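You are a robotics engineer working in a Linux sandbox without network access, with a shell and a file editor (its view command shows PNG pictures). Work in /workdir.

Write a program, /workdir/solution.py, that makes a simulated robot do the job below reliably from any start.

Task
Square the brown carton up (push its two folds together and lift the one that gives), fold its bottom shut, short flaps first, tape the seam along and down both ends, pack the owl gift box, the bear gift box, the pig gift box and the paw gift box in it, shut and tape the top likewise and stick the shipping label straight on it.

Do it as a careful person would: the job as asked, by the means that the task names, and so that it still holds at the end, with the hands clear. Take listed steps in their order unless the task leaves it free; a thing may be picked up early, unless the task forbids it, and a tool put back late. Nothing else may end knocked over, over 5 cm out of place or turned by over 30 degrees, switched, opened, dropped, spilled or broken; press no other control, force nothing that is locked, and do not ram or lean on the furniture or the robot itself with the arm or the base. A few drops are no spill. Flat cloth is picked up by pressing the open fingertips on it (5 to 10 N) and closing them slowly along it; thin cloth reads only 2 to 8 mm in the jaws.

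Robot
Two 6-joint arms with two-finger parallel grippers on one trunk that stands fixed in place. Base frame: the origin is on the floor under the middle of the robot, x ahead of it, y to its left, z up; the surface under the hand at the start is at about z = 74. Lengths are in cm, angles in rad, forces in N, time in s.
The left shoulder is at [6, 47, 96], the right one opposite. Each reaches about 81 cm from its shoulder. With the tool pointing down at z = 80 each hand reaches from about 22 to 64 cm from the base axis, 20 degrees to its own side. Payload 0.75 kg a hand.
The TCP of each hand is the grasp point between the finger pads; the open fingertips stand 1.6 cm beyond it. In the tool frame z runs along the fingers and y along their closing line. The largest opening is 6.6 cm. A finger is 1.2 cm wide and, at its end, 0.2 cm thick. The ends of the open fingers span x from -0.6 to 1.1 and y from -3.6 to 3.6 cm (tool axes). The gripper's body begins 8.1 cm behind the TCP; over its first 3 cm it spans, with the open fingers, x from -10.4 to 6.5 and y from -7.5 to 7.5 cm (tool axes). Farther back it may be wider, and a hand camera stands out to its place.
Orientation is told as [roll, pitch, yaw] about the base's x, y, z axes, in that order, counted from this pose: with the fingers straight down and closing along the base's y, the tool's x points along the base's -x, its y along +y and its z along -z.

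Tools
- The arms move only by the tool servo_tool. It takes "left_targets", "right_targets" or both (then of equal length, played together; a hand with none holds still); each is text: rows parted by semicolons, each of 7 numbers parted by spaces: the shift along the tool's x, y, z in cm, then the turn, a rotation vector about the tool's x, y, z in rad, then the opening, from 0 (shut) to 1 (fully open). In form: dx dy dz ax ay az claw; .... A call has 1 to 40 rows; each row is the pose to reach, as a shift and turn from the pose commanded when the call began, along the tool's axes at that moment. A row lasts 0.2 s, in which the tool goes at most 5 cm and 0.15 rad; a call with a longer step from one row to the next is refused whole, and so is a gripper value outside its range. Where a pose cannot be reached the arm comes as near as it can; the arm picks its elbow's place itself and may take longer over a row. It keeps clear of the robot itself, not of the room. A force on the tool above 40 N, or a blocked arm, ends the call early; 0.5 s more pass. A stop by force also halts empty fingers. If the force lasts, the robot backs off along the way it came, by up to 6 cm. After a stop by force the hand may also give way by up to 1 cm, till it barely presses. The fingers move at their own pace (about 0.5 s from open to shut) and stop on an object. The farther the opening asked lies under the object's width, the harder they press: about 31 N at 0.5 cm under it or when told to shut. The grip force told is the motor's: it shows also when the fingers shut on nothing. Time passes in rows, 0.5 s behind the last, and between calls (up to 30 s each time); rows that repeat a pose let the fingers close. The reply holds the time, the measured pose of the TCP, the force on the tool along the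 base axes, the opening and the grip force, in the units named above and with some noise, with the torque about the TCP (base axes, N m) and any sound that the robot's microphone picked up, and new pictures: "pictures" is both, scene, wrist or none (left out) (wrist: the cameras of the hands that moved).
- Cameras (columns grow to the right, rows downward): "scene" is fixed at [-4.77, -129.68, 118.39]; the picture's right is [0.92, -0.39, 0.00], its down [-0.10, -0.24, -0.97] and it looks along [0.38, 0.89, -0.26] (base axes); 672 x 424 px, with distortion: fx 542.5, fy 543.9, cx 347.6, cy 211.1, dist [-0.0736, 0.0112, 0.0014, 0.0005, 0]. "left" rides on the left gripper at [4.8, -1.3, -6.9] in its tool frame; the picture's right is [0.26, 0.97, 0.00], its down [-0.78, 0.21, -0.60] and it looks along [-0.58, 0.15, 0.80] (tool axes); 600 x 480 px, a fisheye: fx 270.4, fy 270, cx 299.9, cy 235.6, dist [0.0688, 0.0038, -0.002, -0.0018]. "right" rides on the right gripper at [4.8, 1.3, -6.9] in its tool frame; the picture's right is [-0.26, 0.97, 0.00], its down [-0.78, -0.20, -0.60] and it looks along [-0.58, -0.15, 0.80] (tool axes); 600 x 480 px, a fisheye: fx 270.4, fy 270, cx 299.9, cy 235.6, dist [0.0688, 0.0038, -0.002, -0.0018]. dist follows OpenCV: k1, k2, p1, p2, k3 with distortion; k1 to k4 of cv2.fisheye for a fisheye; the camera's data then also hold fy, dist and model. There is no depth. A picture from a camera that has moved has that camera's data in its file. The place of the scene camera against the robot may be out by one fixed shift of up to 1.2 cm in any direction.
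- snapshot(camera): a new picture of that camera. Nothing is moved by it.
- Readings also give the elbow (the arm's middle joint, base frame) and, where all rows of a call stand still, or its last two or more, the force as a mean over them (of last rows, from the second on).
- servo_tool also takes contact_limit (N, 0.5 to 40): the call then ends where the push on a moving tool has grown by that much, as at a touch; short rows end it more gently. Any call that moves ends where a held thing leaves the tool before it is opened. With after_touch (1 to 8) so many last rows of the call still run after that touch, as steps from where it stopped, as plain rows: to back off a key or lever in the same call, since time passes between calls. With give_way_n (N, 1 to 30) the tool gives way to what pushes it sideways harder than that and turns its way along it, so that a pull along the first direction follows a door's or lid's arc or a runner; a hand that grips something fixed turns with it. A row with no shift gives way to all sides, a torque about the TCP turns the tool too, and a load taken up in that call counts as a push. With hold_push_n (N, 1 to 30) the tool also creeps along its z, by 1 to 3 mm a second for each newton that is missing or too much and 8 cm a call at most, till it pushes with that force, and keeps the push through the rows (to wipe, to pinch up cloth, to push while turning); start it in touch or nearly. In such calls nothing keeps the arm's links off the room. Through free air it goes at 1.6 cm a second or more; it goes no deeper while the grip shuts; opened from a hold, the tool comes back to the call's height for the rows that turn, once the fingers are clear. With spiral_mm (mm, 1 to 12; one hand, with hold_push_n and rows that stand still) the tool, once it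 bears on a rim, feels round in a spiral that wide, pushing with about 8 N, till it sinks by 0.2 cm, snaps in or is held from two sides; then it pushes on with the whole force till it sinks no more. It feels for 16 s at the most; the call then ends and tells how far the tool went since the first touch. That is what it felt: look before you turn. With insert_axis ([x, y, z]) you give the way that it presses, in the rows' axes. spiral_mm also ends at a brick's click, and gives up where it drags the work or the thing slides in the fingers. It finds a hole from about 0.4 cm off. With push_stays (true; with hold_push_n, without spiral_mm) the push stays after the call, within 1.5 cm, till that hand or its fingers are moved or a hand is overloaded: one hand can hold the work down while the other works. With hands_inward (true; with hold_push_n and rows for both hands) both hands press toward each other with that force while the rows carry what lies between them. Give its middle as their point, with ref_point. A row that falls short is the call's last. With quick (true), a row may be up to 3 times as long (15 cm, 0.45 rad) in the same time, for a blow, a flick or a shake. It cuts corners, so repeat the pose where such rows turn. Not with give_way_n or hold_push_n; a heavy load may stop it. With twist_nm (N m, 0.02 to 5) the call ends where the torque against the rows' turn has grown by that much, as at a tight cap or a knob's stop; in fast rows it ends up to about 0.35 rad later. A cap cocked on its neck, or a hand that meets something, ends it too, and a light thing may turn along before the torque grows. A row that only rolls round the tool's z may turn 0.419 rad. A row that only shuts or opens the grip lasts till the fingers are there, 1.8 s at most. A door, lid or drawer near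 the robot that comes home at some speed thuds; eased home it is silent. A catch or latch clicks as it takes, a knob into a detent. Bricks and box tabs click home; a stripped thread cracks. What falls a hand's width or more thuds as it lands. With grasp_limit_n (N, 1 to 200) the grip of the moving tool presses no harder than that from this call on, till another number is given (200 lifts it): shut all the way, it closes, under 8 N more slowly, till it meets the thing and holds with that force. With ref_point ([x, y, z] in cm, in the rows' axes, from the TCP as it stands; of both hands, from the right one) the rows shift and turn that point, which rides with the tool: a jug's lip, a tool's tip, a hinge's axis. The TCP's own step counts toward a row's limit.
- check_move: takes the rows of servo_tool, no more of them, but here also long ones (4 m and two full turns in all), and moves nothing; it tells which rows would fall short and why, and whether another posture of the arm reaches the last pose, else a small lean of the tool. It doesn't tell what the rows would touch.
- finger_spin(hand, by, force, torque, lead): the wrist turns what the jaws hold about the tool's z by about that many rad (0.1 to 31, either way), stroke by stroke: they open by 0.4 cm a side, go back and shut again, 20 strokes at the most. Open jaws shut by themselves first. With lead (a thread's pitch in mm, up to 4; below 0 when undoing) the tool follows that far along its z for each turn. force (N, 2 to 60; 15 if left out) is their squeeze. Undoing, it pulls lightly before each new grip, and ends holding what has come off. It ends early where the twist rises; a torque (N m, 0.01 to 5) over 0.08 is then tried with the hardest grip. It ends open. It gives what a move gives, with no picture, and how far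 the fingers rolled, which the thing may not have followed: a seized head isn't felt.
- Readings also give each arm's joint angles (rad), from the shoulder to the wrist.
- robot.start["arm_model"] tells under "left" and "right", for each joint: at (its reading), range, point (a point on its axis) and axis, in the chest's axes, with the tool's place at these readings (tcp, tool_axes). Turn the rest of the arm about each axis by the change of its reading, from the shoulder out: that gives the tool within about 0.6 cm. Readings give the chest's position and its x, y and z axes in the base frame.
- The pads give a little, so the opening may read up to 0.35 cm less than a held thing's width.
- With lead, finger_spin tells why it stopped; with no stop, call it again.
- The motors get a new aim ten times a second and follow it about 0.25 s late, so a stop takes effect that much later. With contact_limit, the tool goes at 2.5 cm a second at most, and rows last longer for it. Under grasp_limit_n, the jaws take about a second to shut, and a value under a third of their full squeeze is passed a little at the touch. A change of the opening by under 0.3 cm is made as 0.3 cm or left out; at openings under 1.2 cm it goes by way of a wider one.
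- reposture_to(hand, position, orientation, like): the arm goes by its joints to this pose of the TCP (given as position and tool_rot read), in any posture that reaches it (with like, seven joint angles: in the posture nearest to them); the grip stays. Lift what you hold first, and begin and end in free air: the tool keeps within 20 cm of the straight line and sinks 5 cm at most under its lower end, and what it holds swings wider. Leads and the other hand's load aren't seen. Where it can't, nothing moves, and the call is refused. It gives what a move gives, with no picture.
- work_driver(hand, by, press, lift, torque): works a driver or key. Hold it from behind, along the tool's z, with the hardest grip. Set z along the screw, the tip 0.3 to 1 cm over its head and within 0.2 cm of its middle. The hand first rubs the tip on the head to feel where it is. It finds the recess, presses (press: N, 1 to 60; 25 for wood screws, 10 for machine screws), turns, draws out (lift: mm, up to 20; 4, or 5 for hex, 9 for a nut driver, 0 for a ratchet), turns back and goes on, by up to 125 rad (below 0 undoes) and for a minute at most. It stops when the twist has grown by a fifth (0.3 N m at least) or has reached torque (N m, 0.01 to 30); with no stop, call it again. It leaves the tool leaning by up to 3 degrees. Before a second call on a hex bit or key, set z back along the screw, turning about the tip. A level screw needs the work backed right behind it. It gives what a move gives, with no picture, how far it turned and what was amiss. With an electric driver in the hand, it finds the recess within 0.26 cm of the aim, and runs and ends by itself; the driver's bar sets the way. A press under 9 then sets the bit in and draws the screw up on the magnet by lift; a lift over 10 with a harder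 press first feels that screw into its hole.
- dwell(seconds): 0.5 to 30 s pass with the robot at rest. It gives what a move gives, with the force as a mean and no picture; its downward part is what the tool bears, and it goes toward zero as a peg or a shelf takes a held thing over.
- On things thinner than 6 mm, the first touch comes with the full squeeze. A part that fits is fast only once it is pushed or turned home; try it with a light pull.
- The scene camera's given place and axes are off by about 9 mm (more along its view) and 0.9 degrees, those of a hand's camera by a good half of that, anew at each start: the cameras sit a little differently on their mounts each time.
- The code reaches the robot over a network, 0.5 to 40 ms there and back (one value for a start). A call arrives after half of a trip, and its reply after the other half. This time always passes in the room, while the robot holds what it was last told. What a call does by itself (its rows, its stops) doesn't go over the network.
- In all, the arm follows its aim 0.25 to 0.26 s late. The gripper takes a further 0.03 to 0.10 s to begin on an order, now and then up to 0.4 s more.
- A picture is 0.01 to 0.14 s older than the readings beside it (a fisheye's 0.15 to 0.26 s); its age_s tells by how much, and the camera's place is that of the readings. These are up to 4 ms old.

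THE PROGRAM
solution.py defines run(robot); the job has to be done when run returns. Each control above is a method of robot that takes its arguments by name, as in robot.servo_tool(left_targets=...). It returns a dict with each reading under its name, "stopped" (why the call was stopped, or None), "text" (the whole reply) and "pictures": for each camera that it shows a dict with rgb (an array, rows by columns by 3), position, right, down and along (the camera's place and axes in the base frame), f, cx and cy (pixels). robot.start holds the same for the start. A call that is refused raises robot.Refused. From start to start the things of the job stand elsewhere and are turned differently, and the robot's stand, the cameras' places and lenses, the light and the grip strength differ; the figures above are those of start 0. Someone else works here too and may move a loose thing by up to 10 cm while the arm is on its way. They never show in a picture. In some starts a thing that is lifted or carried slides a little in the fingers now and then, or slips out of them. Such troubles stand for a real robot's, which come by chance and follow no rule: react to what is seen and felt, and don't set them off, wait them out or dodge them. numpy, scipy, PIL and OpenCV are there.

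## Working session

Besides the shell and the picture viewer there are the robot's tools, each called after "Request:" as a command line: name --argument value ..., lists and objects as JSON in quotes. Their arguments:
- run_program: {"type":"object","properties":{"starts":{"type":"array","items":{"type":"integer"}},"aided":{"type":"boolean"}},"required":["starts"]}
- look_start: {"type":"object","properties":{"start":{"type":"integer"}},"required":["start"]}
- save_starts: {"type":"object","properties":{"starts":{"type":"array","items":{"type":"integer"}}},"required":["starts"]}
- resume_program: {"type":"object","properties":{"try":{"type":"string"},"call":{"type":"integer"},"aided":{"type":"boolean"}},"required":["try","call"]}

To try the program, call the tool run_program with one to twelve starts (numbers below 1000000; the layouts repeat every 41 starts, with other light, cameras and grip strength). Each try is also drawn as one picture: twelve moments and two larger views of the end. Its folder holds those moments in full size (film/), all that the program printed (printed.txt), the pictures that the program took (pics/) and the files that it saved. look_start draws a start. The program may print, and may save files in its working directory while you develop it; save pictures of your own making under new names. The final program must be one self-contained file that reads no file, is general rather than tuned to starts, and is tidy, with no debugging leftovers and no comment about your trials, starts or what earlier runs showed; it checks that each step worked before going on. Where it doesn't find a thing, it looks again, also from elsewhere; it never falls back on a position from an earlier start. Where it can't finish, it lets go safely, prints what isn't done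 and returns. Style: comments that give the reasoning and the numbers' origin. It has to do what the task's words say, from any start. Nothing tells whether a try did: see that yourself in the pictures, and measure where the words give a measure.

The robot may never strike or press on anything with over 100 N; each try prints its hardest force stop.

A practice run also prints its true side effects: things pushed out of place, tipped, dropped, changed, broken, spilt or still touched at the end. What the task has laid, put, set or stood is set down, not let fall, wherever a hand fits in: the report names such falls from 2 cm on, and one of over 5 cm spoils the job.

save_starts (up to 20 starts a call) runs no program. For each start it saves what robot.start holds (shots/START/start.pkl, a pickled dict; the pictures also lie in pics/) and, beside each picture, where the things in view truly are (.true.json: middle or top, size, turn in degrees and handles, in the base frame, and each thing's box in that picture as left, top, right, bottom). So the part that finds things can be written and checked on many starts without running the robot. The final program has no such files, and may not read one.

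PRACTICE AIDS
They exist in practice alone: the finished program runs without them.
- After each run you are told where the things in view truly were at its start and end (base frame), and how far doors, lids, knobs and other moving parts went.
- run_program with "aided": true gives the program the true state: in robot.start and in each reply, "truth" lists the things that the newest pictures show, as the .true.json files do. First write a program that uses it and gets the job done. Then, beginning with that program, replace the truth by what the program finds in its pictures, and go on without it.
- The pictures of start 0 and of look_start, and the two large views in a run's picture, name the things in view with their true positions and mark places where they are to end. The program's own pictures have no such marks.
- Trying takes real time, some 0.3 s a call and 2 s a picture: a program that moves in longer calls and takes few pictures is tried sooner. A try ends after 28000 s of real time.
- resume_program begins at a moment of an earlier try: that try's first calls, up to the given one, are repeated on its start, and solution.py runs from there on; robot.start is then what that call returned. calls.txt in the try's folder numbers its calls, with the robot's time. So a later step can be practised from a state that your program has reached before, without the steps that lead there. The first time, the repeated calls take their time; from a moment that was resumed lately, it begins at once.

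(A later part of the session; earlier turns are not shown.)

```bash
cd /workdir && wc p/* && cat p/80_job.py && cat dry.py
```

```text
   146    560   4283 p/10_geometry.py
   119    830   5513 p/20_arm.py
   308   1825  13758 p/30_things.py
   241   1420  11897 p/40_rig.py
   121    829   6862 p/50_view.py
    81    668   4812 p/55_fit.py
   236   1492  13031 p/60_eyes.py
   441   3513  23952 p/70_plans.py
   405   1916  19379 p/80_job.py
  2098  13053 103487 total


# ==== The job =====================================================================================

GIFT_SQUEEZE = 10  # holds a gift box, and doesn't dent it
HOLD_DOWN = -15 * Z  # flattens both long flaps, and keeps the carton from sliding under the gun


class Job:
    def __init__(self, robot):
        self.scene = Scene()
        self.things, self.rig = self.scene.things, Rig(robot, self.scene)
        self.eyes = Eyes(self.rig)
        self.squaring = self.taping = self.packing = self.packer = self.needed = None
        self.put_down = {}  # for each hand that holds something, how to be rid of it safely

    @property
    def carton(self):
        return self.things['carton']

    @carton.setter
    def carton(self, carton):
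        self.things['carton'] = carton

    def approach(self, name, planner, *claws):
        """Takes the hands to the starts of their plans and looks again from there, since a thing
        may be moved while they are on their way. Returns the plans, put right by that look."""
        for _ in range(3):
            before, plans = self.things[name].pose, planner(self.things[name])
            plans = [plans] if isinstance(plans, Plan) else plans
            expect(least_room(plans) > -1.5, f'there is no room for the hands at the {name}')
            sides = [plan.side for plan in plans]
            self.rig.rest(*(side for side in SIDES if side not in sides))
            for plan, claw in sorted(zip(plans, claws), key=lambda pair: self.rig.rests(pair[0].side)):
                self.rig.travel(plan.side, plan.path[0], claw)
            if not self.eyes.glance(name, *sides, 'scene'):
                self.eyes.find(name, sides[0])
            elif near(before, self.things[name].pose, 1.5, 6):
                shift = self.things[name].pose @ inv(before)
                return [plan._replace(path=shift @ plan.path) for plan in plans]
        raise Trouble(f'the {name} is not where it seemed to be')

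    def carry(self, side, name, weight=0.0, balance=0 * Z, contact=0 * Z):
        """From now on the thing goes with the hand. Returns it, and the hand's pose in its frame."""
        hand, thing = self.rig.hands[side], self.things.pop(name)
        grip = inv(thing.pose) @ hand.now
        hand.hold(thing, grip, weight, balance, contact)
        return thing, grip

    def release(self, side, name, thing, claw):
        self.rig.hands[side].load = Load()
        self.rig.grip(side, claw)
        self.things[name] = thing
        self.put_down.pop(side, None)

    # ---- Making room

    def lay_out(self):
        """Chooses where each step is done as if the gift boxes weren't there."""
        clear = self.scene.without(*GIFT_SIZES)
        self.taping, plans = choose_taping_spot(clear)
        self.squaring, opening = choose_squaring_spot(clear, self.carton, self.taping)
        for self.packer in SIDES:  # the left hand is nearer to the boxes, the right one to the carton
            self.packing, packing = choose_packing_spot(clear, self.taping, self.packer)
            if least_room(packing[:len(GIFT_SIZES)]) > 0.3:
                break
        cartons = (self.taping, self.packing.but(pose=self.packing.pose @ at(2)), self.packing,
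                   Flat(self.squaring.pose @ at(0, 7)))
        bulk = np.vstack([plan.swept.reshape(-1, 5) for plan in plans + opening + packing]
                         + [moved(carton.pose, carton.bulk) for carton in cartons])
        self.needed = bulk[bulk[:, 2] - bulk[:, 3] < TABLE + 7]

    def in_the_way(self, name):
        gift = self.things[name]
        later = self.scene.without(*GIFT_SIZES, carton=self.packing, **{name: gift})
        return (gap_between(moved(gift.pose, gift.bulk), self.needed) < 2
                or plan_take_gift(later, name, self.packer).cost > 3)

    def make_room(self):
        left = [name for name in GIFT_SIZES if self.in_the_way(name)]
        while left:
            name, side = min(itertools.product(left, SIDES), key=lambda way: (
                plan_take_gift(self.scene, *way).cost + 3 * (way[1] != self.packer)))
            self.take_gift(name, side)
            self.put_down[side]()
            left.remove(name)

    def take_gift(self, name, side):
        rig, hand = self.rig, self.rig.hands[side]
        plan, = self.approach(name, lambda _: plan_take_gift(self.scene, name, side), 1.0)
        before = self.things[name].pose
        rig.glide({side: plan.path[1:2]})
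        expect(self.eyes.glance(name, side) and near(before, self.things[name].pose, 1.5, 10),
               f'the {name} box is not under the hand')
        goal = self.things[name].pose @ inv(before) @ plan.path[2]
        rig.move({side: [goal @ at(z=-4), goal]}, 4, contact_limit=12)
        expect(near(hand.now, goal, 0.9, 5), f'a finger met the {name} box')
        expect(4.3 < rig.grip(side, 0, GIFT_SQUEEZE) < 5.9, f'the {name} box is not in the fingers')
        gift, grip = self.carry(side, name)
        self.put_down[side] = partial(self.park_gift, name, side, gift, grip)
        rig.move({side: [at(z=8) @ hand.aim]})
        return gift, grip

    def park_gift(self, name, side, gift, grip):
        plan = plan_park_gift(self.scene.without(later=self.packing), gift, side, grip, self.needed,
                              self.packer)
        spot = plan.path[-1] @ inv(grip)
        self.rig.travel(side, plan.path[0])
        grip = self.eyes.grip_on(side, name, gift, grip, side)
        self.rig.move({side: at(z=vec(2, -0.2)) @ spot @ grip}, 5)
        self.release(side, name, gift.but(pose=spot), 1.0)
        self.rig.glide({side: [spot @ grip @ at(z=-8)]})

    # ---- Squaring up

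    def drag(self):
        rig = self.rig
        for _ in range(4):
            if near(self.carton.pose, self.squaring.pose, 2, 6):
                return
            plan, = self.approach('carton', lambda flat: plan_drag(self.scene, flat, self.squaring), 1.0)
            sunk = rig.press(RIGHT, plan.path[1], -10 * Z) @ inv(plan.path[1])
            way = place(plan.path[-2]) - place(plan.path[1])
            pull = 4 * way / max(norm(way), 4) - 10 * Z  # the table's friction is about 4 N
            rig.move({RIGHT: [*(Push(sunk @ pose, pull) for pose in plan.path[1:-1]),
                              Push(sunk @ plan.path[-2], -10 * Z), *plan.path[-2:]]}, 5)
            self.carton = self.squaring
            self.eyes.find('carton', RIGHT, 30, 80)

    def touch_table(self, side, pose):
        """How much higher than thought the fingertips meet the table, starting from this pose."""
        self.rig.glide({side: [at(z=1.5) @ pose]}, 5)
        expect(self.rig.move({side: [at(z=-2.5) @ pose]}, 2, contact_limit=5), 'the table is not felt')
        return self.rig.hands[side].now[2, 3] - pose[2, 3]

    def square_up(self):
        """The left fingertips stand on the table as a stop. The right ones push the other fold
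        toward them and lift it, then lead it round, pressing toward its crease to stay on it."""
        rig = self.rig
        self.eyes.find('carton', RIGHT, 30, 80)
        self.drag()
        left, right = self.approach('carton', partial(plan_square, self.scene), 0, 0)
        flat = self.carton
        turn = flat.pose[:3, :3]
        stop = at(z=self.touch_table(LEFT, left.path[1])) @ left.path[2]
        fold = at(z=self.touch_table(RIGHT, right.path[1])) @ right.path[2]
        rig.glide({RIGHT: at(z=vec(1, 0)) @ at(*turn @ (0, -1.5, 0)) @ fold}, 2)
        rig.move({LEFT: [stop, Push(stop, -8 * Z)], RIGHT: [fold]}, 3)

        def pushes(angle, squeeze=None):
            if squeeze is None:
                squeeze = np.interp(angle, (10, 30, 80, 110, OVERBEND), (14, 9, 8, 8, 3))
            spoke = vec(0, cos(angle), -sin(angle))
            diagonal = 2 * WIDTH * spoke + 2 * LENGTH * Y
            force = squeeze * diagonal / norm(diagonal) + np.interp(angle, (10, 80), (0, 8)) * spoke
            return (Push(stop, turn @ (0, -0.5 * squeeze, -8)),
                    Push(at(*turn @ (place(on_arc(angle)) - place(on_arc(2)))) @ fold, turn @ force))

        for squeeze in (14, 22):
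            keys = [pushes(2, squeeze), pushes(7, squeeze), pushes(14, squeeze), pushes(22), pushes(30)]
            rig.move(dict(zip(SIDES, zip(*keys[:1]))), 3)
            span = apart(rig.left.now, rig.right.now)[0]
            rig.move(dict(zip(SIDES, zip(*keys[1:]))), 3)
            break
        rig.move(dict(zip(SIDES, zip(*map(pushes, range(40, 81, 10))))), 4)
        rig.move({LEFT: [stop, *left.path[3:]]})
        rig.move({RIGHT: [pushes(angle)[1] for angle in np.linspace(90, OVERBEND, 5)]}, 4)
        rig.wait(15)
        rig.move({RIGHT: [Push(pose, force * share) for share, (_, (pose, force)) in
                          zip((0.6, 0.4, 0.3, 0.2, 0), map(pushes, (125, 115, 105, 95, 85)))]}, 3)
        rig.glide({RIGHT: [at(*turn @ (0, -4, 4)) @ rig.right.aim]})
        self.carton = lying(Flat(flat.pose @ at(0, 1)))
        self.eyes.find('carton', RIGHT, 30, 55, LYING)

    def stand_up(self):
        rig = self.rig
        plan, = self.approach('carton', lambda tube: plan_stand(self.scene, tube, self.taping), 0.9)
        rig.move({RIGHT: plan.path[1:2]}, 5)
        self.pinch()
        rig.move({RIGHT: plan.path[2:-1]})
        self.release(RIGHT, 'carton', self.taping, 0.6)
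        rig.glide({RIGHT: plan.path[-1:]})

    def pinch(self):
        expect(0.1 < self.rig.grip(RIGHT, 0) < 0.7, 'the flap is not in the fingers')

    # ---- Folding

    def lead_to(self, goal):
        rig = self.rig
        for _ in range(4):
            carton = self.eyes.find('carton', LEFT)
            goal = carton.standing(*place(goal.pose)[:2], yaw(goal.pose))
            if near(carton.pose, goal.pose, 1.5, 5):
                return
            plan, = self.approach('carton', lambda carton: plan_slide(self.scene, carton, goal), 0.6)
            rig.move({RIGHT: plan.path[1:2]}, 6)
            self.pinch()
            rig.move({RIGHT: plan.path[2:-1]}, 6)
            self.release(RIGHT, 'carton', goal, 0.6)
            rig.glide({RIGHT: plan.path[-1:]})
        raise Trouble('the carton does not get to its place')

    def bend(self, pair, angle, seconds, rest):
        """Holds a pair of flaps at an angle until their creases have set, to come to `rest`."""
        plans = self.approach('carton', lambda carton: plan_bend(self.scene, carton, pair, angle), 0, 0)
        ways = {}
        for plan in plans:
            steps = np.diff(place(plan.path), axis=0)
            forces = steps / norm(steps)[:, None] * np.minimum(np.arange(len(steps)) * 1.5, 4)[:, None]
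            ways[plan.side] = list(map(Push, plan.path[1:], forces))
        self.rig.move(ways, 5)
        self.rig.wait(seconds)
        self.rig.glide({plan.side: plan.path[::-1] for plan in plans})
        self.carton = self.carton.with_flaps(pair, rest)
        return self.eyes.find('carton', LEFT).flaps[list(pair)]

    def fold_short(self):
        """The long flaps jam on short ones that stand more than about 6 degrees open."""
        self.lead_to(self.taping)
        angle = SHORT_FOLD
        for seconds in (70, 30, 30):
            flaps = self.bend(SHORT, angle, seconds, 88)
            if flaps.min() > 84:
                return
            angle = min(angle + 90 - flaps.min(), 140)
        raise Trouble('the short flaps spring open')

    def fold_long(self):
        self.eyes.find('carton', LEFT)
        expect(self.bend(LONG, LONG_FOLD, 30, 53).min() > 42, 'the long flaps spring open')

    # ---- Taping

    def take_gun(self):
        rig = self.rig
        self.eyes.find('gun', RIGHT, 24, 80)
        plan, = self.approach('gun', partial(plan_take_gun, self.scene), 0.8)
        rig.move({RIGHT: plan.path[1:]}, 6)
        expect(1.4 < rig.grip(RIGHT, 0) < 2.6, 'the handle is not in the fingers')
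        gun, grip = self.carry(RIGHT, 'gun')
        self.put_down[RIGHT] = partial(self.put_gun_back, gun, grip)
        self.hold_gun(grip @ inv(gun_grip(0)) @ gun_grip(GUN_HANG - plan.choice.hang))
        rig.move({RIGHT: [at(z=24) @ rig.right.aim]})
        rig.wait(2)
        return gun

    def hold_gun(self, grip):
        self.rig.right.hold(Gun, grip, Gun.WEIGHT, Gun.BALANCE, Gun.ROLLER)

    def see_gun(self):
        self.hold_gun(self.eyes.grip_on(RIGHT, 'gun', Gun(None), self.rig.right.load.grip, RIGHT, 'scene'))
        return self.rig.right.load.grip

    def put_gun_back(self, gun, first_grip):
        """Nose first; then the handle is lowered, and swivels back in the fingers."""
        def way(grip):
            share, nose = np.linspace(1, 0, 7), at(24.3, 0, -Gun.HEIGHT)
            return (gun.pose @ nose @ ry(share * apart(first_grip, grip)[1]) @ inv(nose)
                    @ blend(first_grip, grip, share))

        self.rig.travel(RIGHT, at(z=8) @ way(self.rig.right.load.grip)[0])
        self.rig.move({RIGHT: way(self.see_gun())}, 6)
        self.release(RIGHT, 'gun', gun, 0.8)
        self.rig.glide({RIGHT: [at(z=13) @ self.rig.right.aim]})

    def tape(self):
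        rig = self.rig
        self.take_gun()
        holds = plan_hold(self.scene, self.carton)
        rig.travel(LEFT, holds[0].path[0], 1.0)
        expect(self.eyes.glance('carton', LEFT, 'scene'), 'the carton is not seen')
        holds = plan_hold(self.scene, self.carton)
        rig.move({LEFT: holds[0].path[:1]})
        rig.press(LEFT, holds[0].path[1], HOLD_DOWN, 1.2)
        self.carton = self.carton.with_flaps(range(4), 90)
        self.eyes.glance('carton', LEFT, 'scene')
        frame = self.carton.pose
        rig.travel(RIGHT, frame @ gun_at(-19, 2, -40) @ self.see_gun())
        grip = self.see_gun()

        def pushes(keys, offset=0 * Z):
            return [Push(at(*offset) @ frame @ gun_at(x, z, tilt) @ grip, frame[:3, :3] @ (along, 0, up))
                    for x, z, tilt, along, up in keys]

        def felt(key):
            (pose, force), = pushes([key])
            return place(rig.press(RIGHT, pose, force, 3)) - place(pose)

        rig.heard = ''
        rig.move({RIGHT: pushes(TAPE_START[:-1])}, 6)
        wall = felt(TAPE_START[-1])
        rig.move({RIGHT: pushes(TAPE_UP, wall)}, 3)
        top = felt(TAPE_UP[-1])
        rig.move({RIGHT: pushes(TAPE_HALF, top)}, 3)
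        rig.move({LEFT: [rig.left.aim, at(z=5) @ rig.left.aim]})
        rig.left.claw = 0
        rig.move({LEFT: holds[1].path[:1]})
        rig.press(LEFT, holds[1].path[1], HOLD_DOWN)
        rig.move({RIGHT: pushes(TAPE_ON, top) + pushes(TAPE_OVER[:-1], top)}, 3)
        wall = top + felt(TAPE_OVER[-1])
        rig.move({RIGHT: pushes(TAPE_END, wall)}, 3)
        for push in pushes(TAPE_CUT, wall):
            if 'snap' not in rig.heard:
                rig.move({RIGHT: [push]}, 4)
        rig.move({RIGHT: [rig.right.aim, *pushes(TAPE_OFF, wall)]})
        rig.glide({LEFT: [rig.left.aim, holds[1].path[0]]})
        rig.rest(LEFT)
        self.put_down[RIGHT]()
        self.check_tape()

    def check_tape(self):
        for side, end in zip((RIGHT, LEFT), (-1, 1)):
            self.rig.rest(OTHER[side])
            self.eyes.aim(side, place(self.carton.pose @ at(end * 8)), 24, 45, yaw(self.carton.pose) + 90 + 90 * end)
            self.eyes.glance('carton', side, 'scene')

    # ---- Turning over and packing

    def turn_over(self):
        rig = self.rig
        left, right = self.approach('carton', lambda carton: [
            plan_steady(self.scene, carton), plan_turn_over(self.scene, carton, self.packing)], 0, 0.45)
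        rig.press(LEFT, left.path[1], HOLD_DOWN)
        rig.glide({RIGHT: right.path[1:2]})
        nudge = 5 * self.carton.pose[:3, 0]  # what the short flap takes
        rig.move({RIGHT: [blend(*right.path[1:3], 0.45), Push(right.path[2], nudge)]}, 2.5)
        self.pinch()
        rig.move({RIGHT: right.path[2:3], LEFT: [rig.left.aim, left.path[0]]})
        rig.rest(LEFT)
        rig.move({RIGHT: right.path[3:-2]})
        self.release(RIGHT, 'carton', self.packing.but(flaps=vec(0, 18, 0, 0)), 0.45)
        rig.glide({RIGHT: right.path[-2:]})

    def open_top(self):
        self.lead_to(self.packing)
        for pair in (LONG, SHORT):
            self.bend(pair, SPLAY[pair], 10, SPLAYED[pair[0]])

    def pack_one(self):
        rig, side = self.rig, self.packer
        self.eyes.find('carton', side)
        name = min(GIFT_SIZES.keys() & self.things.keys(),
                   key=lambda name: plan_take_gift(self.scene, name, side).cost)
        gift, grip = self.take_gift(name, side)
        for _ in range(2):
            plan = plan_pack(self.scene, self.carton, name, side, grip)
            expect(plan.room > -0.5, f'the hand does not get into the carton with the {name} box')
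            rig.travel(side, plan.path[0])
            grip = self.eyes.grip_on(side, name, gift, grip, side)
            self.eyes.glance('carton', 'scene', side)
        plan = plan_pack(self.scene, self.carton, name, side, grip)
        rig.move({side: [*plan.path[:-1], at(z=-0.2) @ plan.path[-1]]}, 5)
        self.release(side, name, gift.but(pose=plan.path[-1] @ inv(grip)), min((rig.hands[side].width + 1) / JAW, 1))
        rig.glide({side: plan.path[-2::-1]}, 6)
        self.eyes.glance(name, side)
        del self.things[name]

    # ---- The label

    def stick_label(self):
        rig = self.rig
        self.eyes.find('feeder', LEFT, 20)
        taken, = self.approach('feeder', partial(plan_take_label, self.scene), 0.5)
        rig.glide({LEFT: taken.path[1:2]}, 6)
        rig.move({LEFT: taken.path[2:3]}, 3)
        rig.grip(LEFT, 0)
        rig.move({LEFT: taken.path[3:]}, 4)
        left, right = plan_stick_label(self.scene, self.carton, taken.choice)
        rig.left.load = Load(bulk=moved(inv(taken.path[2]) @ self.things['feeder'].pose @ ry(15), Label.bulk))
        rig.travel(LEFT, left.path[0])
        rig.move({LEFT: left.path[1:3]}, 3)
        rig.left.load = Load()
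        rig.travel(RIGHT, right.path[0], 0)
        pinned = rig.press(RIGHT, right.path[1], -6 * Z)
        rig.grip(LEFT, 0.2)
        rig.glide({LEFT: left.path[3:]}, 4)
        rig.rest(LEFT)
        pats = [pinned, at(z=1.5) @ pinned]
        for x, y in lattice((-4.5, -0.5, 3.5), (-2.3, 2.3)):
            spot = at(*self.carton.pose[:3, :2] @ (x, y)) @ pinned
            pats += [at(z=1.5) @ spot, spot, Push(spot, -6 * Z), spot, at(z=1.5) @ spot]
        rig.glide({RIGHT: pats + [at(z=6) @ pats[-1]]}, 5)
        self.eyes.find('carton', RIGHT, 24, 80)

    # ---- All of it

    def steps(self):
        def closing(end):
            return [(f'fold the short {end} flaps', self.fold_short),
                    (f'fold the long {end} flaps', self.fold_long), (f'tape the {end}', self.tape)]

        return [('find the things', self.eyes.survey), ('lay the work out', self.lay_out),
                ('make room', self.make_room), ('square the carton up', self.square_up),
                ('stand it up', self.stand_up), *closing('bottom'), ('turn it over', self.turn_over),
                ('open its top', self.open_top),
                *((f'pack the {nth} gift box', self.pack_one) for nth in ('first', 'second', 'third', 'last')),
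                *closing('top'), ('stick the label on', self.stick_label)]


def run(robot):
    job = Job(robot)
    for title, step in job.steps():
        step()
    job.rig.rest(*SIDES)
"""dry.py START: the job on an ideal robot with ideal eyes"""
exec(open('/workdir/d2.py').read())
import traceback
def one(n):
    S, sc = start_scene(n); sc.things['gun'] = Gun(at(42, -52, 76.9) @ rz(8)) if n in (21, 24, 33) else sc.things['gun']; out = []
    class Fake:
        Refused = KeyError; start = S; t = 0
        T = {s: Hand(s, S).now @ inv(TIP) for s in SIDES}; c = dict.fromkeys(SIDES, 1.)
        def reply(s, stopped=None):
            r = dict(stopped=stopped)
            for a in SIDES: r.update({a + '_position': place(s.T[a]), a + '_tool_rot': Rotation.from_matrix((s.T[a] @ DOWN)[:3, :3]).as_euler('xyz'), a + '_width': s.c[a] * 6.6})
            f = sys._getframe()
            while f:
                w = {'take_gift': 5.1, 'pinch': .25, 'take_gun': 2, 'take_label': .04}.get(f.f_code.co_name); f = f.f_back
                if w: s.w = w
            for a in SIDES: r[a + '_width'] = r[a + '_width'] or getattr(s, 'w', 0)
            return r
        def dwell(s, seconds): s.t += seconds; return s.reply()
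        def servo_tool(s, **kw):
            for a in SIDES:
                if a + '_targets' not in kw: continue
                rows = np.array([r.split() for r in kw[a + '_targets'].split(';')], float); T0 = s.T[a]
                for r in rows:
                    T = T0 @ from_steps(np.r_[r[:3], np.degrees(r[3:6])]); assert near(T, s.T[a], 5, 8.59), apart(T, s.T[a])
                    dq = np.abs(posture(a, T @ TIP)[0] - posture(a, s.T[a] @ TIP)[0])
                    if dq.max() > 22: out.append(f'jump {a} q{dq.argmax() + 1} {dq.max():.0f}')
                    s.T[a], s.c[a] = T, r[6]
                    if 'contact_limit' in kw and (T @ TIP)[2, 3] < TABLE: return s.reply('as much as was asked')
            s.t += .2 * len(rows) + .5; return s.reply()
    robot = Fake(); job = Job(robot)
    def survey(): job.things.update(sc.things); job.scene.edge, job.scene.bare = sc.edge, sc.bare
    job.eyes.survey = survey; job.eyes.glance = lambda *a, **k: True; job.eyes.grip_on = lambda side, name, thing, grip, *c, **k: grip
    exec(open('/workdir/dry_more.py').read(), globals(), locals())
    ap = job.approach
    def approach(*a, **k):
        ps = ap(*a, **k); out.extend(tell(p, 0) for p in ps if p.room < LIM and 'finger-0x16x18' not in tell(p, 0)); return ps
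    job.approach = approach; t = time.time()
    for k, (title, step) in enumerate(job.steps()):
        try: step()
        except Trouble as e: out.append(f'TROUBLE {k} {e} < ' + ' '.join(f.name for f in traceback.extract_tb(e.__traceback__)[1:-1])); break
        except Exception: out.append(traceback.format_exc()[-500:]); break
    return f'{n} {job.packer} {robot.t:.0f}s cpu {time.time() - t:.0f}: ' + ', '.join(dict.fromkeys(out))
LIM = float(sys.argv[2]) if len(sys.argv) > 2 else 0
for o in pmap(one, eval(sys.argv[1])): print(o)
```

```bash
cd /workdir && cat p/40_rig.py
```

```text
# ==== Driving the arms ============================================================================
# The joints are springs with friction. Each is sent further than it is meant to go: by what its
# friction holds back, by what it sags, and by what a wanted push or a load bends it. The figures
# come from comparing commands with readings, in free air and pressing on the table.

FRICTION = vec(0.2, 0.63, 0.4, 0.3, 0.3, 0.3)
SAG = vec(0, 0.23, 0.11, 0, 0, 0)
STIFFNESS = vec(6000, 24000, 22000, 7800, 3700, 1040)  # N cm for each radian
JAW = 6.6
REST = {side: at(30, -38 * MIRROR[side], 106) @ pointing(20 * MIRROR[side], 0) for side in SIDES}

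# A waypoint with the force that the hand is to exert there.
Push = namedtuple('Push', 'pose force')
# What a hand carries, in the hand's frame; `contact` is the point with which it pushes.
Load = namedtuple('Load', 'bulk grip weight balance contact', defaults=[NOTHING, None, 0.0, 0 * Z, 0 * Z])


class Hand:
    """One hand: where it is meant to be (`aim`), was sent (`sent`) and is (`now`)."""

    def __init__(self, side, reply):
        self.side, self.load, self.faults = side, Load(), np.zeros(9)
        self.read(reply)
        self.claw = min(self.width / JAW, 1.0)
        self.halt()

    def read(self, reply):
        roll, pitch, turn = np.degrees(reply[self.side + '_tool_rot'])
        self.reading = at(*reply[self.side + '_position']) @ rz(turn) @ ry(pitch) @ rx(roll) @ DOWN @ TIP
        self.now = truly(self.side, self.reading, self.faults)
        self.width = reply[self.side + '_width']

    def correct(self, faults):
        self.faults = self.faults + faults
        now = truly(self.side, self.reading, self.faults)
        self.aim, self.now = now @ inv(self.now) @ self.aim, now

    def halt(self):
        self.aim, self.sent = self.now, self.reading
        self.force, self.drag = 0 * Z, SAG / FRICTION

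    @property
    def miss(self):
        return place((self.now - self.aim) @ at(*self.load.contact))

    def hold(self, thing, grip, weight, *points):
        self.load = Load(moved(inv(grip), thing.bulk), grip, weight, *apply(inv(grip), points))

    def trim(self, share):
        """Rows count from the robot's last command, which is never told. A hand that rests off
        its aim in free air shows that this lies elsewhere than thought."""
        self.sent = self.sent @ blend(at(), inv(self.aim) @ self.now, share)

    def bulk(self):
        return arm_bulk(self.side, posture(self.side, self.now)[0], self.claw, self.load.bulk)

    def commands(self, poses, forces):
        """What to send so that the hand passes through these poses with these forces."""
        joints = posture(self.side, at(*-self.faults[6:]) @ [self.aim, *poses])[0]
        drags = []
        for step in wrap(np.diff(joints, axis=0)):
            self.drag = np.clip(self.drag + step / 0.23, -1, 1)
            drags.append(self.drag)
        joints = joints[1:]
        points = [self.load.contact, self.load.balance]
        nudged = tip_at(self.side, joints[:, None] + np.degrees(1e-4) * np.eye(6))
        levers = (apply(nudged, points) - apply(tip_at(self.side, joints), points)[:, None]) / 1e-4
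        torques = np.einsum('njk,nk->nj', levers[:, :, 0], forces)
        torques += levers[:, :, 1, 2] * self.load.weight
        joints = joints - self.faults[:6] + FRICTION * drags - SAG + np.degrees(torques / STIFFNESS)
        return tip_at(self.side, np.clip(joints, JOINT_LOW, JOINT_HIGH))


class Rig:
    def __init__(self, robot, scene):
        self.robot, self.scene = robot, scene
        self.hands = {side: Hand(side, robot.start) for side in SIDES}
        self.left, self.right = self.hands.values()
        self.heard = ''
        self.random = np.random.default_rng(0)

    def take(self, reply):
        for hand in self.hands.values():
            hand.read(reply)
        self.heard += str(reply.get('heard', ''))
        return reply

    def wait(self, seconds):
        calls = int(np.ceil(seconds / 30))
        for _ in range(calls):
            self.take(self.robot.dwell(seconds=max(seconds / calls, 0.5)))

    def send(self, commands, **limits):
        """Plays poses row by row. Tells whether a touch that was asked for ended them early."""
        for first in range(0, len(next(iter(commands.values()))), 40):
            rows = {}
            for side, poses in commands.items():
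                hand, poses = self.hands[side], poses[first:first + 40]
                steps = to_steps(TIP @ inv(hand.sent) @ poses @ inv(TIP))
                rows[side + '_targets'] = '; '.join(
                    ' '.join('%.4f' % v for v in (*s[:3], *np.radians(s[3:]), hand.claw))
                    for s in steps)
                hand.sent = poses[-1]
            reply = self.take(self.robot.servo_tool(**rows, **limits))
            why = reply['stopped'] or next((key for key in reply if 'out of reach' in key), None)
            if why:
                touched = 'contact_limit' in limits and 'as much as was asked' in why
                for side in SIDES:
                    if side in commands or side + ' hand' in why:
                        self.hands[side].halt()
                expect(touched, why)
                return True
        return False

    def move(self, ways, speed=8.0, stay=0, **limits):
        """Takes the hands straight from waypoint to waypoint, in step with each other.

        `ways` gives each hand its poses or pushes. A row lasts 0.2 s; in it a hand turns at most
        6.5 degrees and its push changes by at most 1.5 N, which bends the arm by up to 1.3 cm.
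        """
        keys = {side: [Push(self.hands[side].aim, self.hands[side].force)]
                + [key if isinstance(key, Push) else Push(key, 0 * Z) for key in way]
                for side, way in ways.items()}
        poses, forces = ({side: [] for side in ways} for _ in range(2))
        for k in range(1, max(map(len, keys.values()))):
            legs = {side: (way[min(k, len(way)) - 1], way[min(k, len(way) - 1)])
                    for side, way in keys.items()}
            rows = max(max(*np.divide(apart(a.pose, b.pose), (0.2 * speed, min(0.7 * speed, 6.5))),
                           norm(b.force - a.force) / 1.5, 1) for a, b in legs.values())
            shares = np.linspace(0, 1, int(np.ceil(rows)) + 1)[1:]
            for side, (a, b) in legs.items():
                poses[side] += list(blend(a.pose, b.pose, shares))
                forces[side] += list(a.force + np.outer(shares, b.force - a.force))
        commands = {}
        for side in ways:
            hand = self.hands[side]
            commands[side] = hand.commands(poses[side] + poses[side][-1:] * stay,
                                           np.array(forces[side] + forces[side][-1:] * stay))
            hand.aim, hand.force = keys[side][-1]
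        # A trim adds to the first step, which may then be too long for one row.
        rows = max(max(np.divide(apart(self.hands[side].sent, way[0]), (4.5, 8)))
                   for side, way in commands.items())
        shares = np.linspace(0, 1, int(rows) + 2)[1:]
        return self.send({side: np.concatenate([blend(self.hands[side].sent, way[0], shares), way[1:]])
                          for side, way in commands.items()}, **limits)

    def glide(self, ways, speed=8.0):
        """A move that ends in free air, where the hands can be trimmed."""
        self.move(ways, speed)
        for side in ways:
            hand = self.hands[side]
            if not near(hand.aim, hand.now, 1.5, 6):
                hand.trim(1)
                self.move({side: [hand.aim]})
            hand.trim(0.6)

    def grip(self, side, claw, force=200):
        """Opens or shuts the fingers and tells the width at which they stand."""
        hand = self.hands[side]
        hand.claw = claw
        self.move({side: [Push(hand.aim, hand.force)]}, stay=3 if force == 200 else 7,
                  grasp_limit_n=force)
        return hand.width

    def press(self, side, pose, force, within=2.0):
        """Presses on a surface that is thought to lie at `pose`, and tells where it does lie.

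        The arm is a spring, so the force is right only once the aim is where the hand is held.
        """
        hand, along, found = self.hands[side], force / norm(force), pose
        self.move({side: [Push(pose, hand.force if hand.force.any() else 0.3 * force), Push(pose, force)]}, 5)
        for _ in range(3):
            sunk = hand.miss @ along
            found = at(*sunk * along) @ found
            expect(apart(found, pose)[0] < within, f'the {side} hand met no surface where expected')
            self.move({side: [Push(found, force)]})
            if abs(hand.miss @ along) < 0.2:
                break
        return found

    def travel(self, side, goal, claw=None):
        """Takes a hand to a pose in free air, round whatever is in the way."""
        hand = self.hands[side]
        route = self.route(hand, goal, hand.claw if claw is None else max(claw, hand.claw))
        if claw is not None:
            hand.claw = claw
        poses = []
        for first, last in zip(route, route[1:]):
            probe = tip_at(side, np.linspace(first, last, 21))
            rows = 20 * np.max(np.transpose(apart(probe[:-1], probe[1:])) / (3.4, 6.3))
            poses += list(tip_at(side, np.linspace(first, last, int(rows) + 2)[1:]))
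        self.glide({side: poses}, 18)

    def route(self, hand, goal, claw):
        """Postures between which the joints can run evenly with 3 cm to spare, or near the two
        ends with as much as there is. Ways round are drawn at random, mostly with the arm raised."""
        side, load = hand.side, hand.load.bulk
        ends, span = posture(side, np.array([hand.aim, goal]))
        expect(joint_room(ends[1], span[1]) > -0.3, f'a pose is out of the {side} arm\'s reach')
        blocks, beside = self.scene.blocks(), self.hands[OTHER[side]].bulk()

        def spare(routes, samples):
            joints = np.concatenate([np.linspace(routes[:, k], routes[:, k + 1], samples, axis=1)
                                     for k in range(routes.shape[1] - 1)], 1)
            bulk = arm_bulk(side, joints, claw, load)
            gaps = np.dstack([self.scene.gaps(bulk, blocks, bare=-1), gap_to_itself(bulk, load) + 2,
                              gap_between(bulk, beside) - 1])
            needed = 3.0
            for end in ([0], [-1]):
                gone = norm(bulk[..., :3] - bulk[:, end, :, :3]).max(-1, keepdims=True)
                needed = np.minimum(needed, gaps[:, end] + 0.15 * gone - 0.7)
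            return (gaps - needed).min((1, 2))

        if spare(ends[None], 60)[0] >= 0:
            return ends
        nearest, most = None, -np.inf
        for spread in np.linspace(0.5, 2, 10):
            shares = np.sort(np.clip(self.random.uniform(-0.4, 1.4, (30, 2, 6)), 0, 1), 1)
            vias = ends[0] + shares * (ends[1] - ends[0])
            vias += spread * self.random.normal((0, -14, -6, 0, 0, 0), (6, 12, 14, 8, 12, 8), vias.shape)
            routes = np.insert(np.clip(vias, JOINT_LOW + 6, JOINT_HIGH - 6), [0, 2], ends, axis=1)
            lengths = norm(np.diff(routes, axis=1) * (2, 2, 1.5, 1, 1, 0.7)).sum(1)
            rough = spare(routes, 8)
            for i in np.argsort(lengths - 1000 * np.minimum(rough, 0))[:3]:
                fine = spare(routes[[i]], 40)[0]
                if fine >= 0:
                    return routes[i]
                if fine > most:
                    nearest, most = routes[i], fine
        expect(most > -1.5, f'the {side} hand finds no free way')
        return nearest

    def rests(self, side):
        return near(self.hands[side].aim, REST[side], 3, 10)

    def rest(self, *sides):
        for side in sides:
            if not self.rests(side):
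                self.travel(side, REST[side], 1.0)
```

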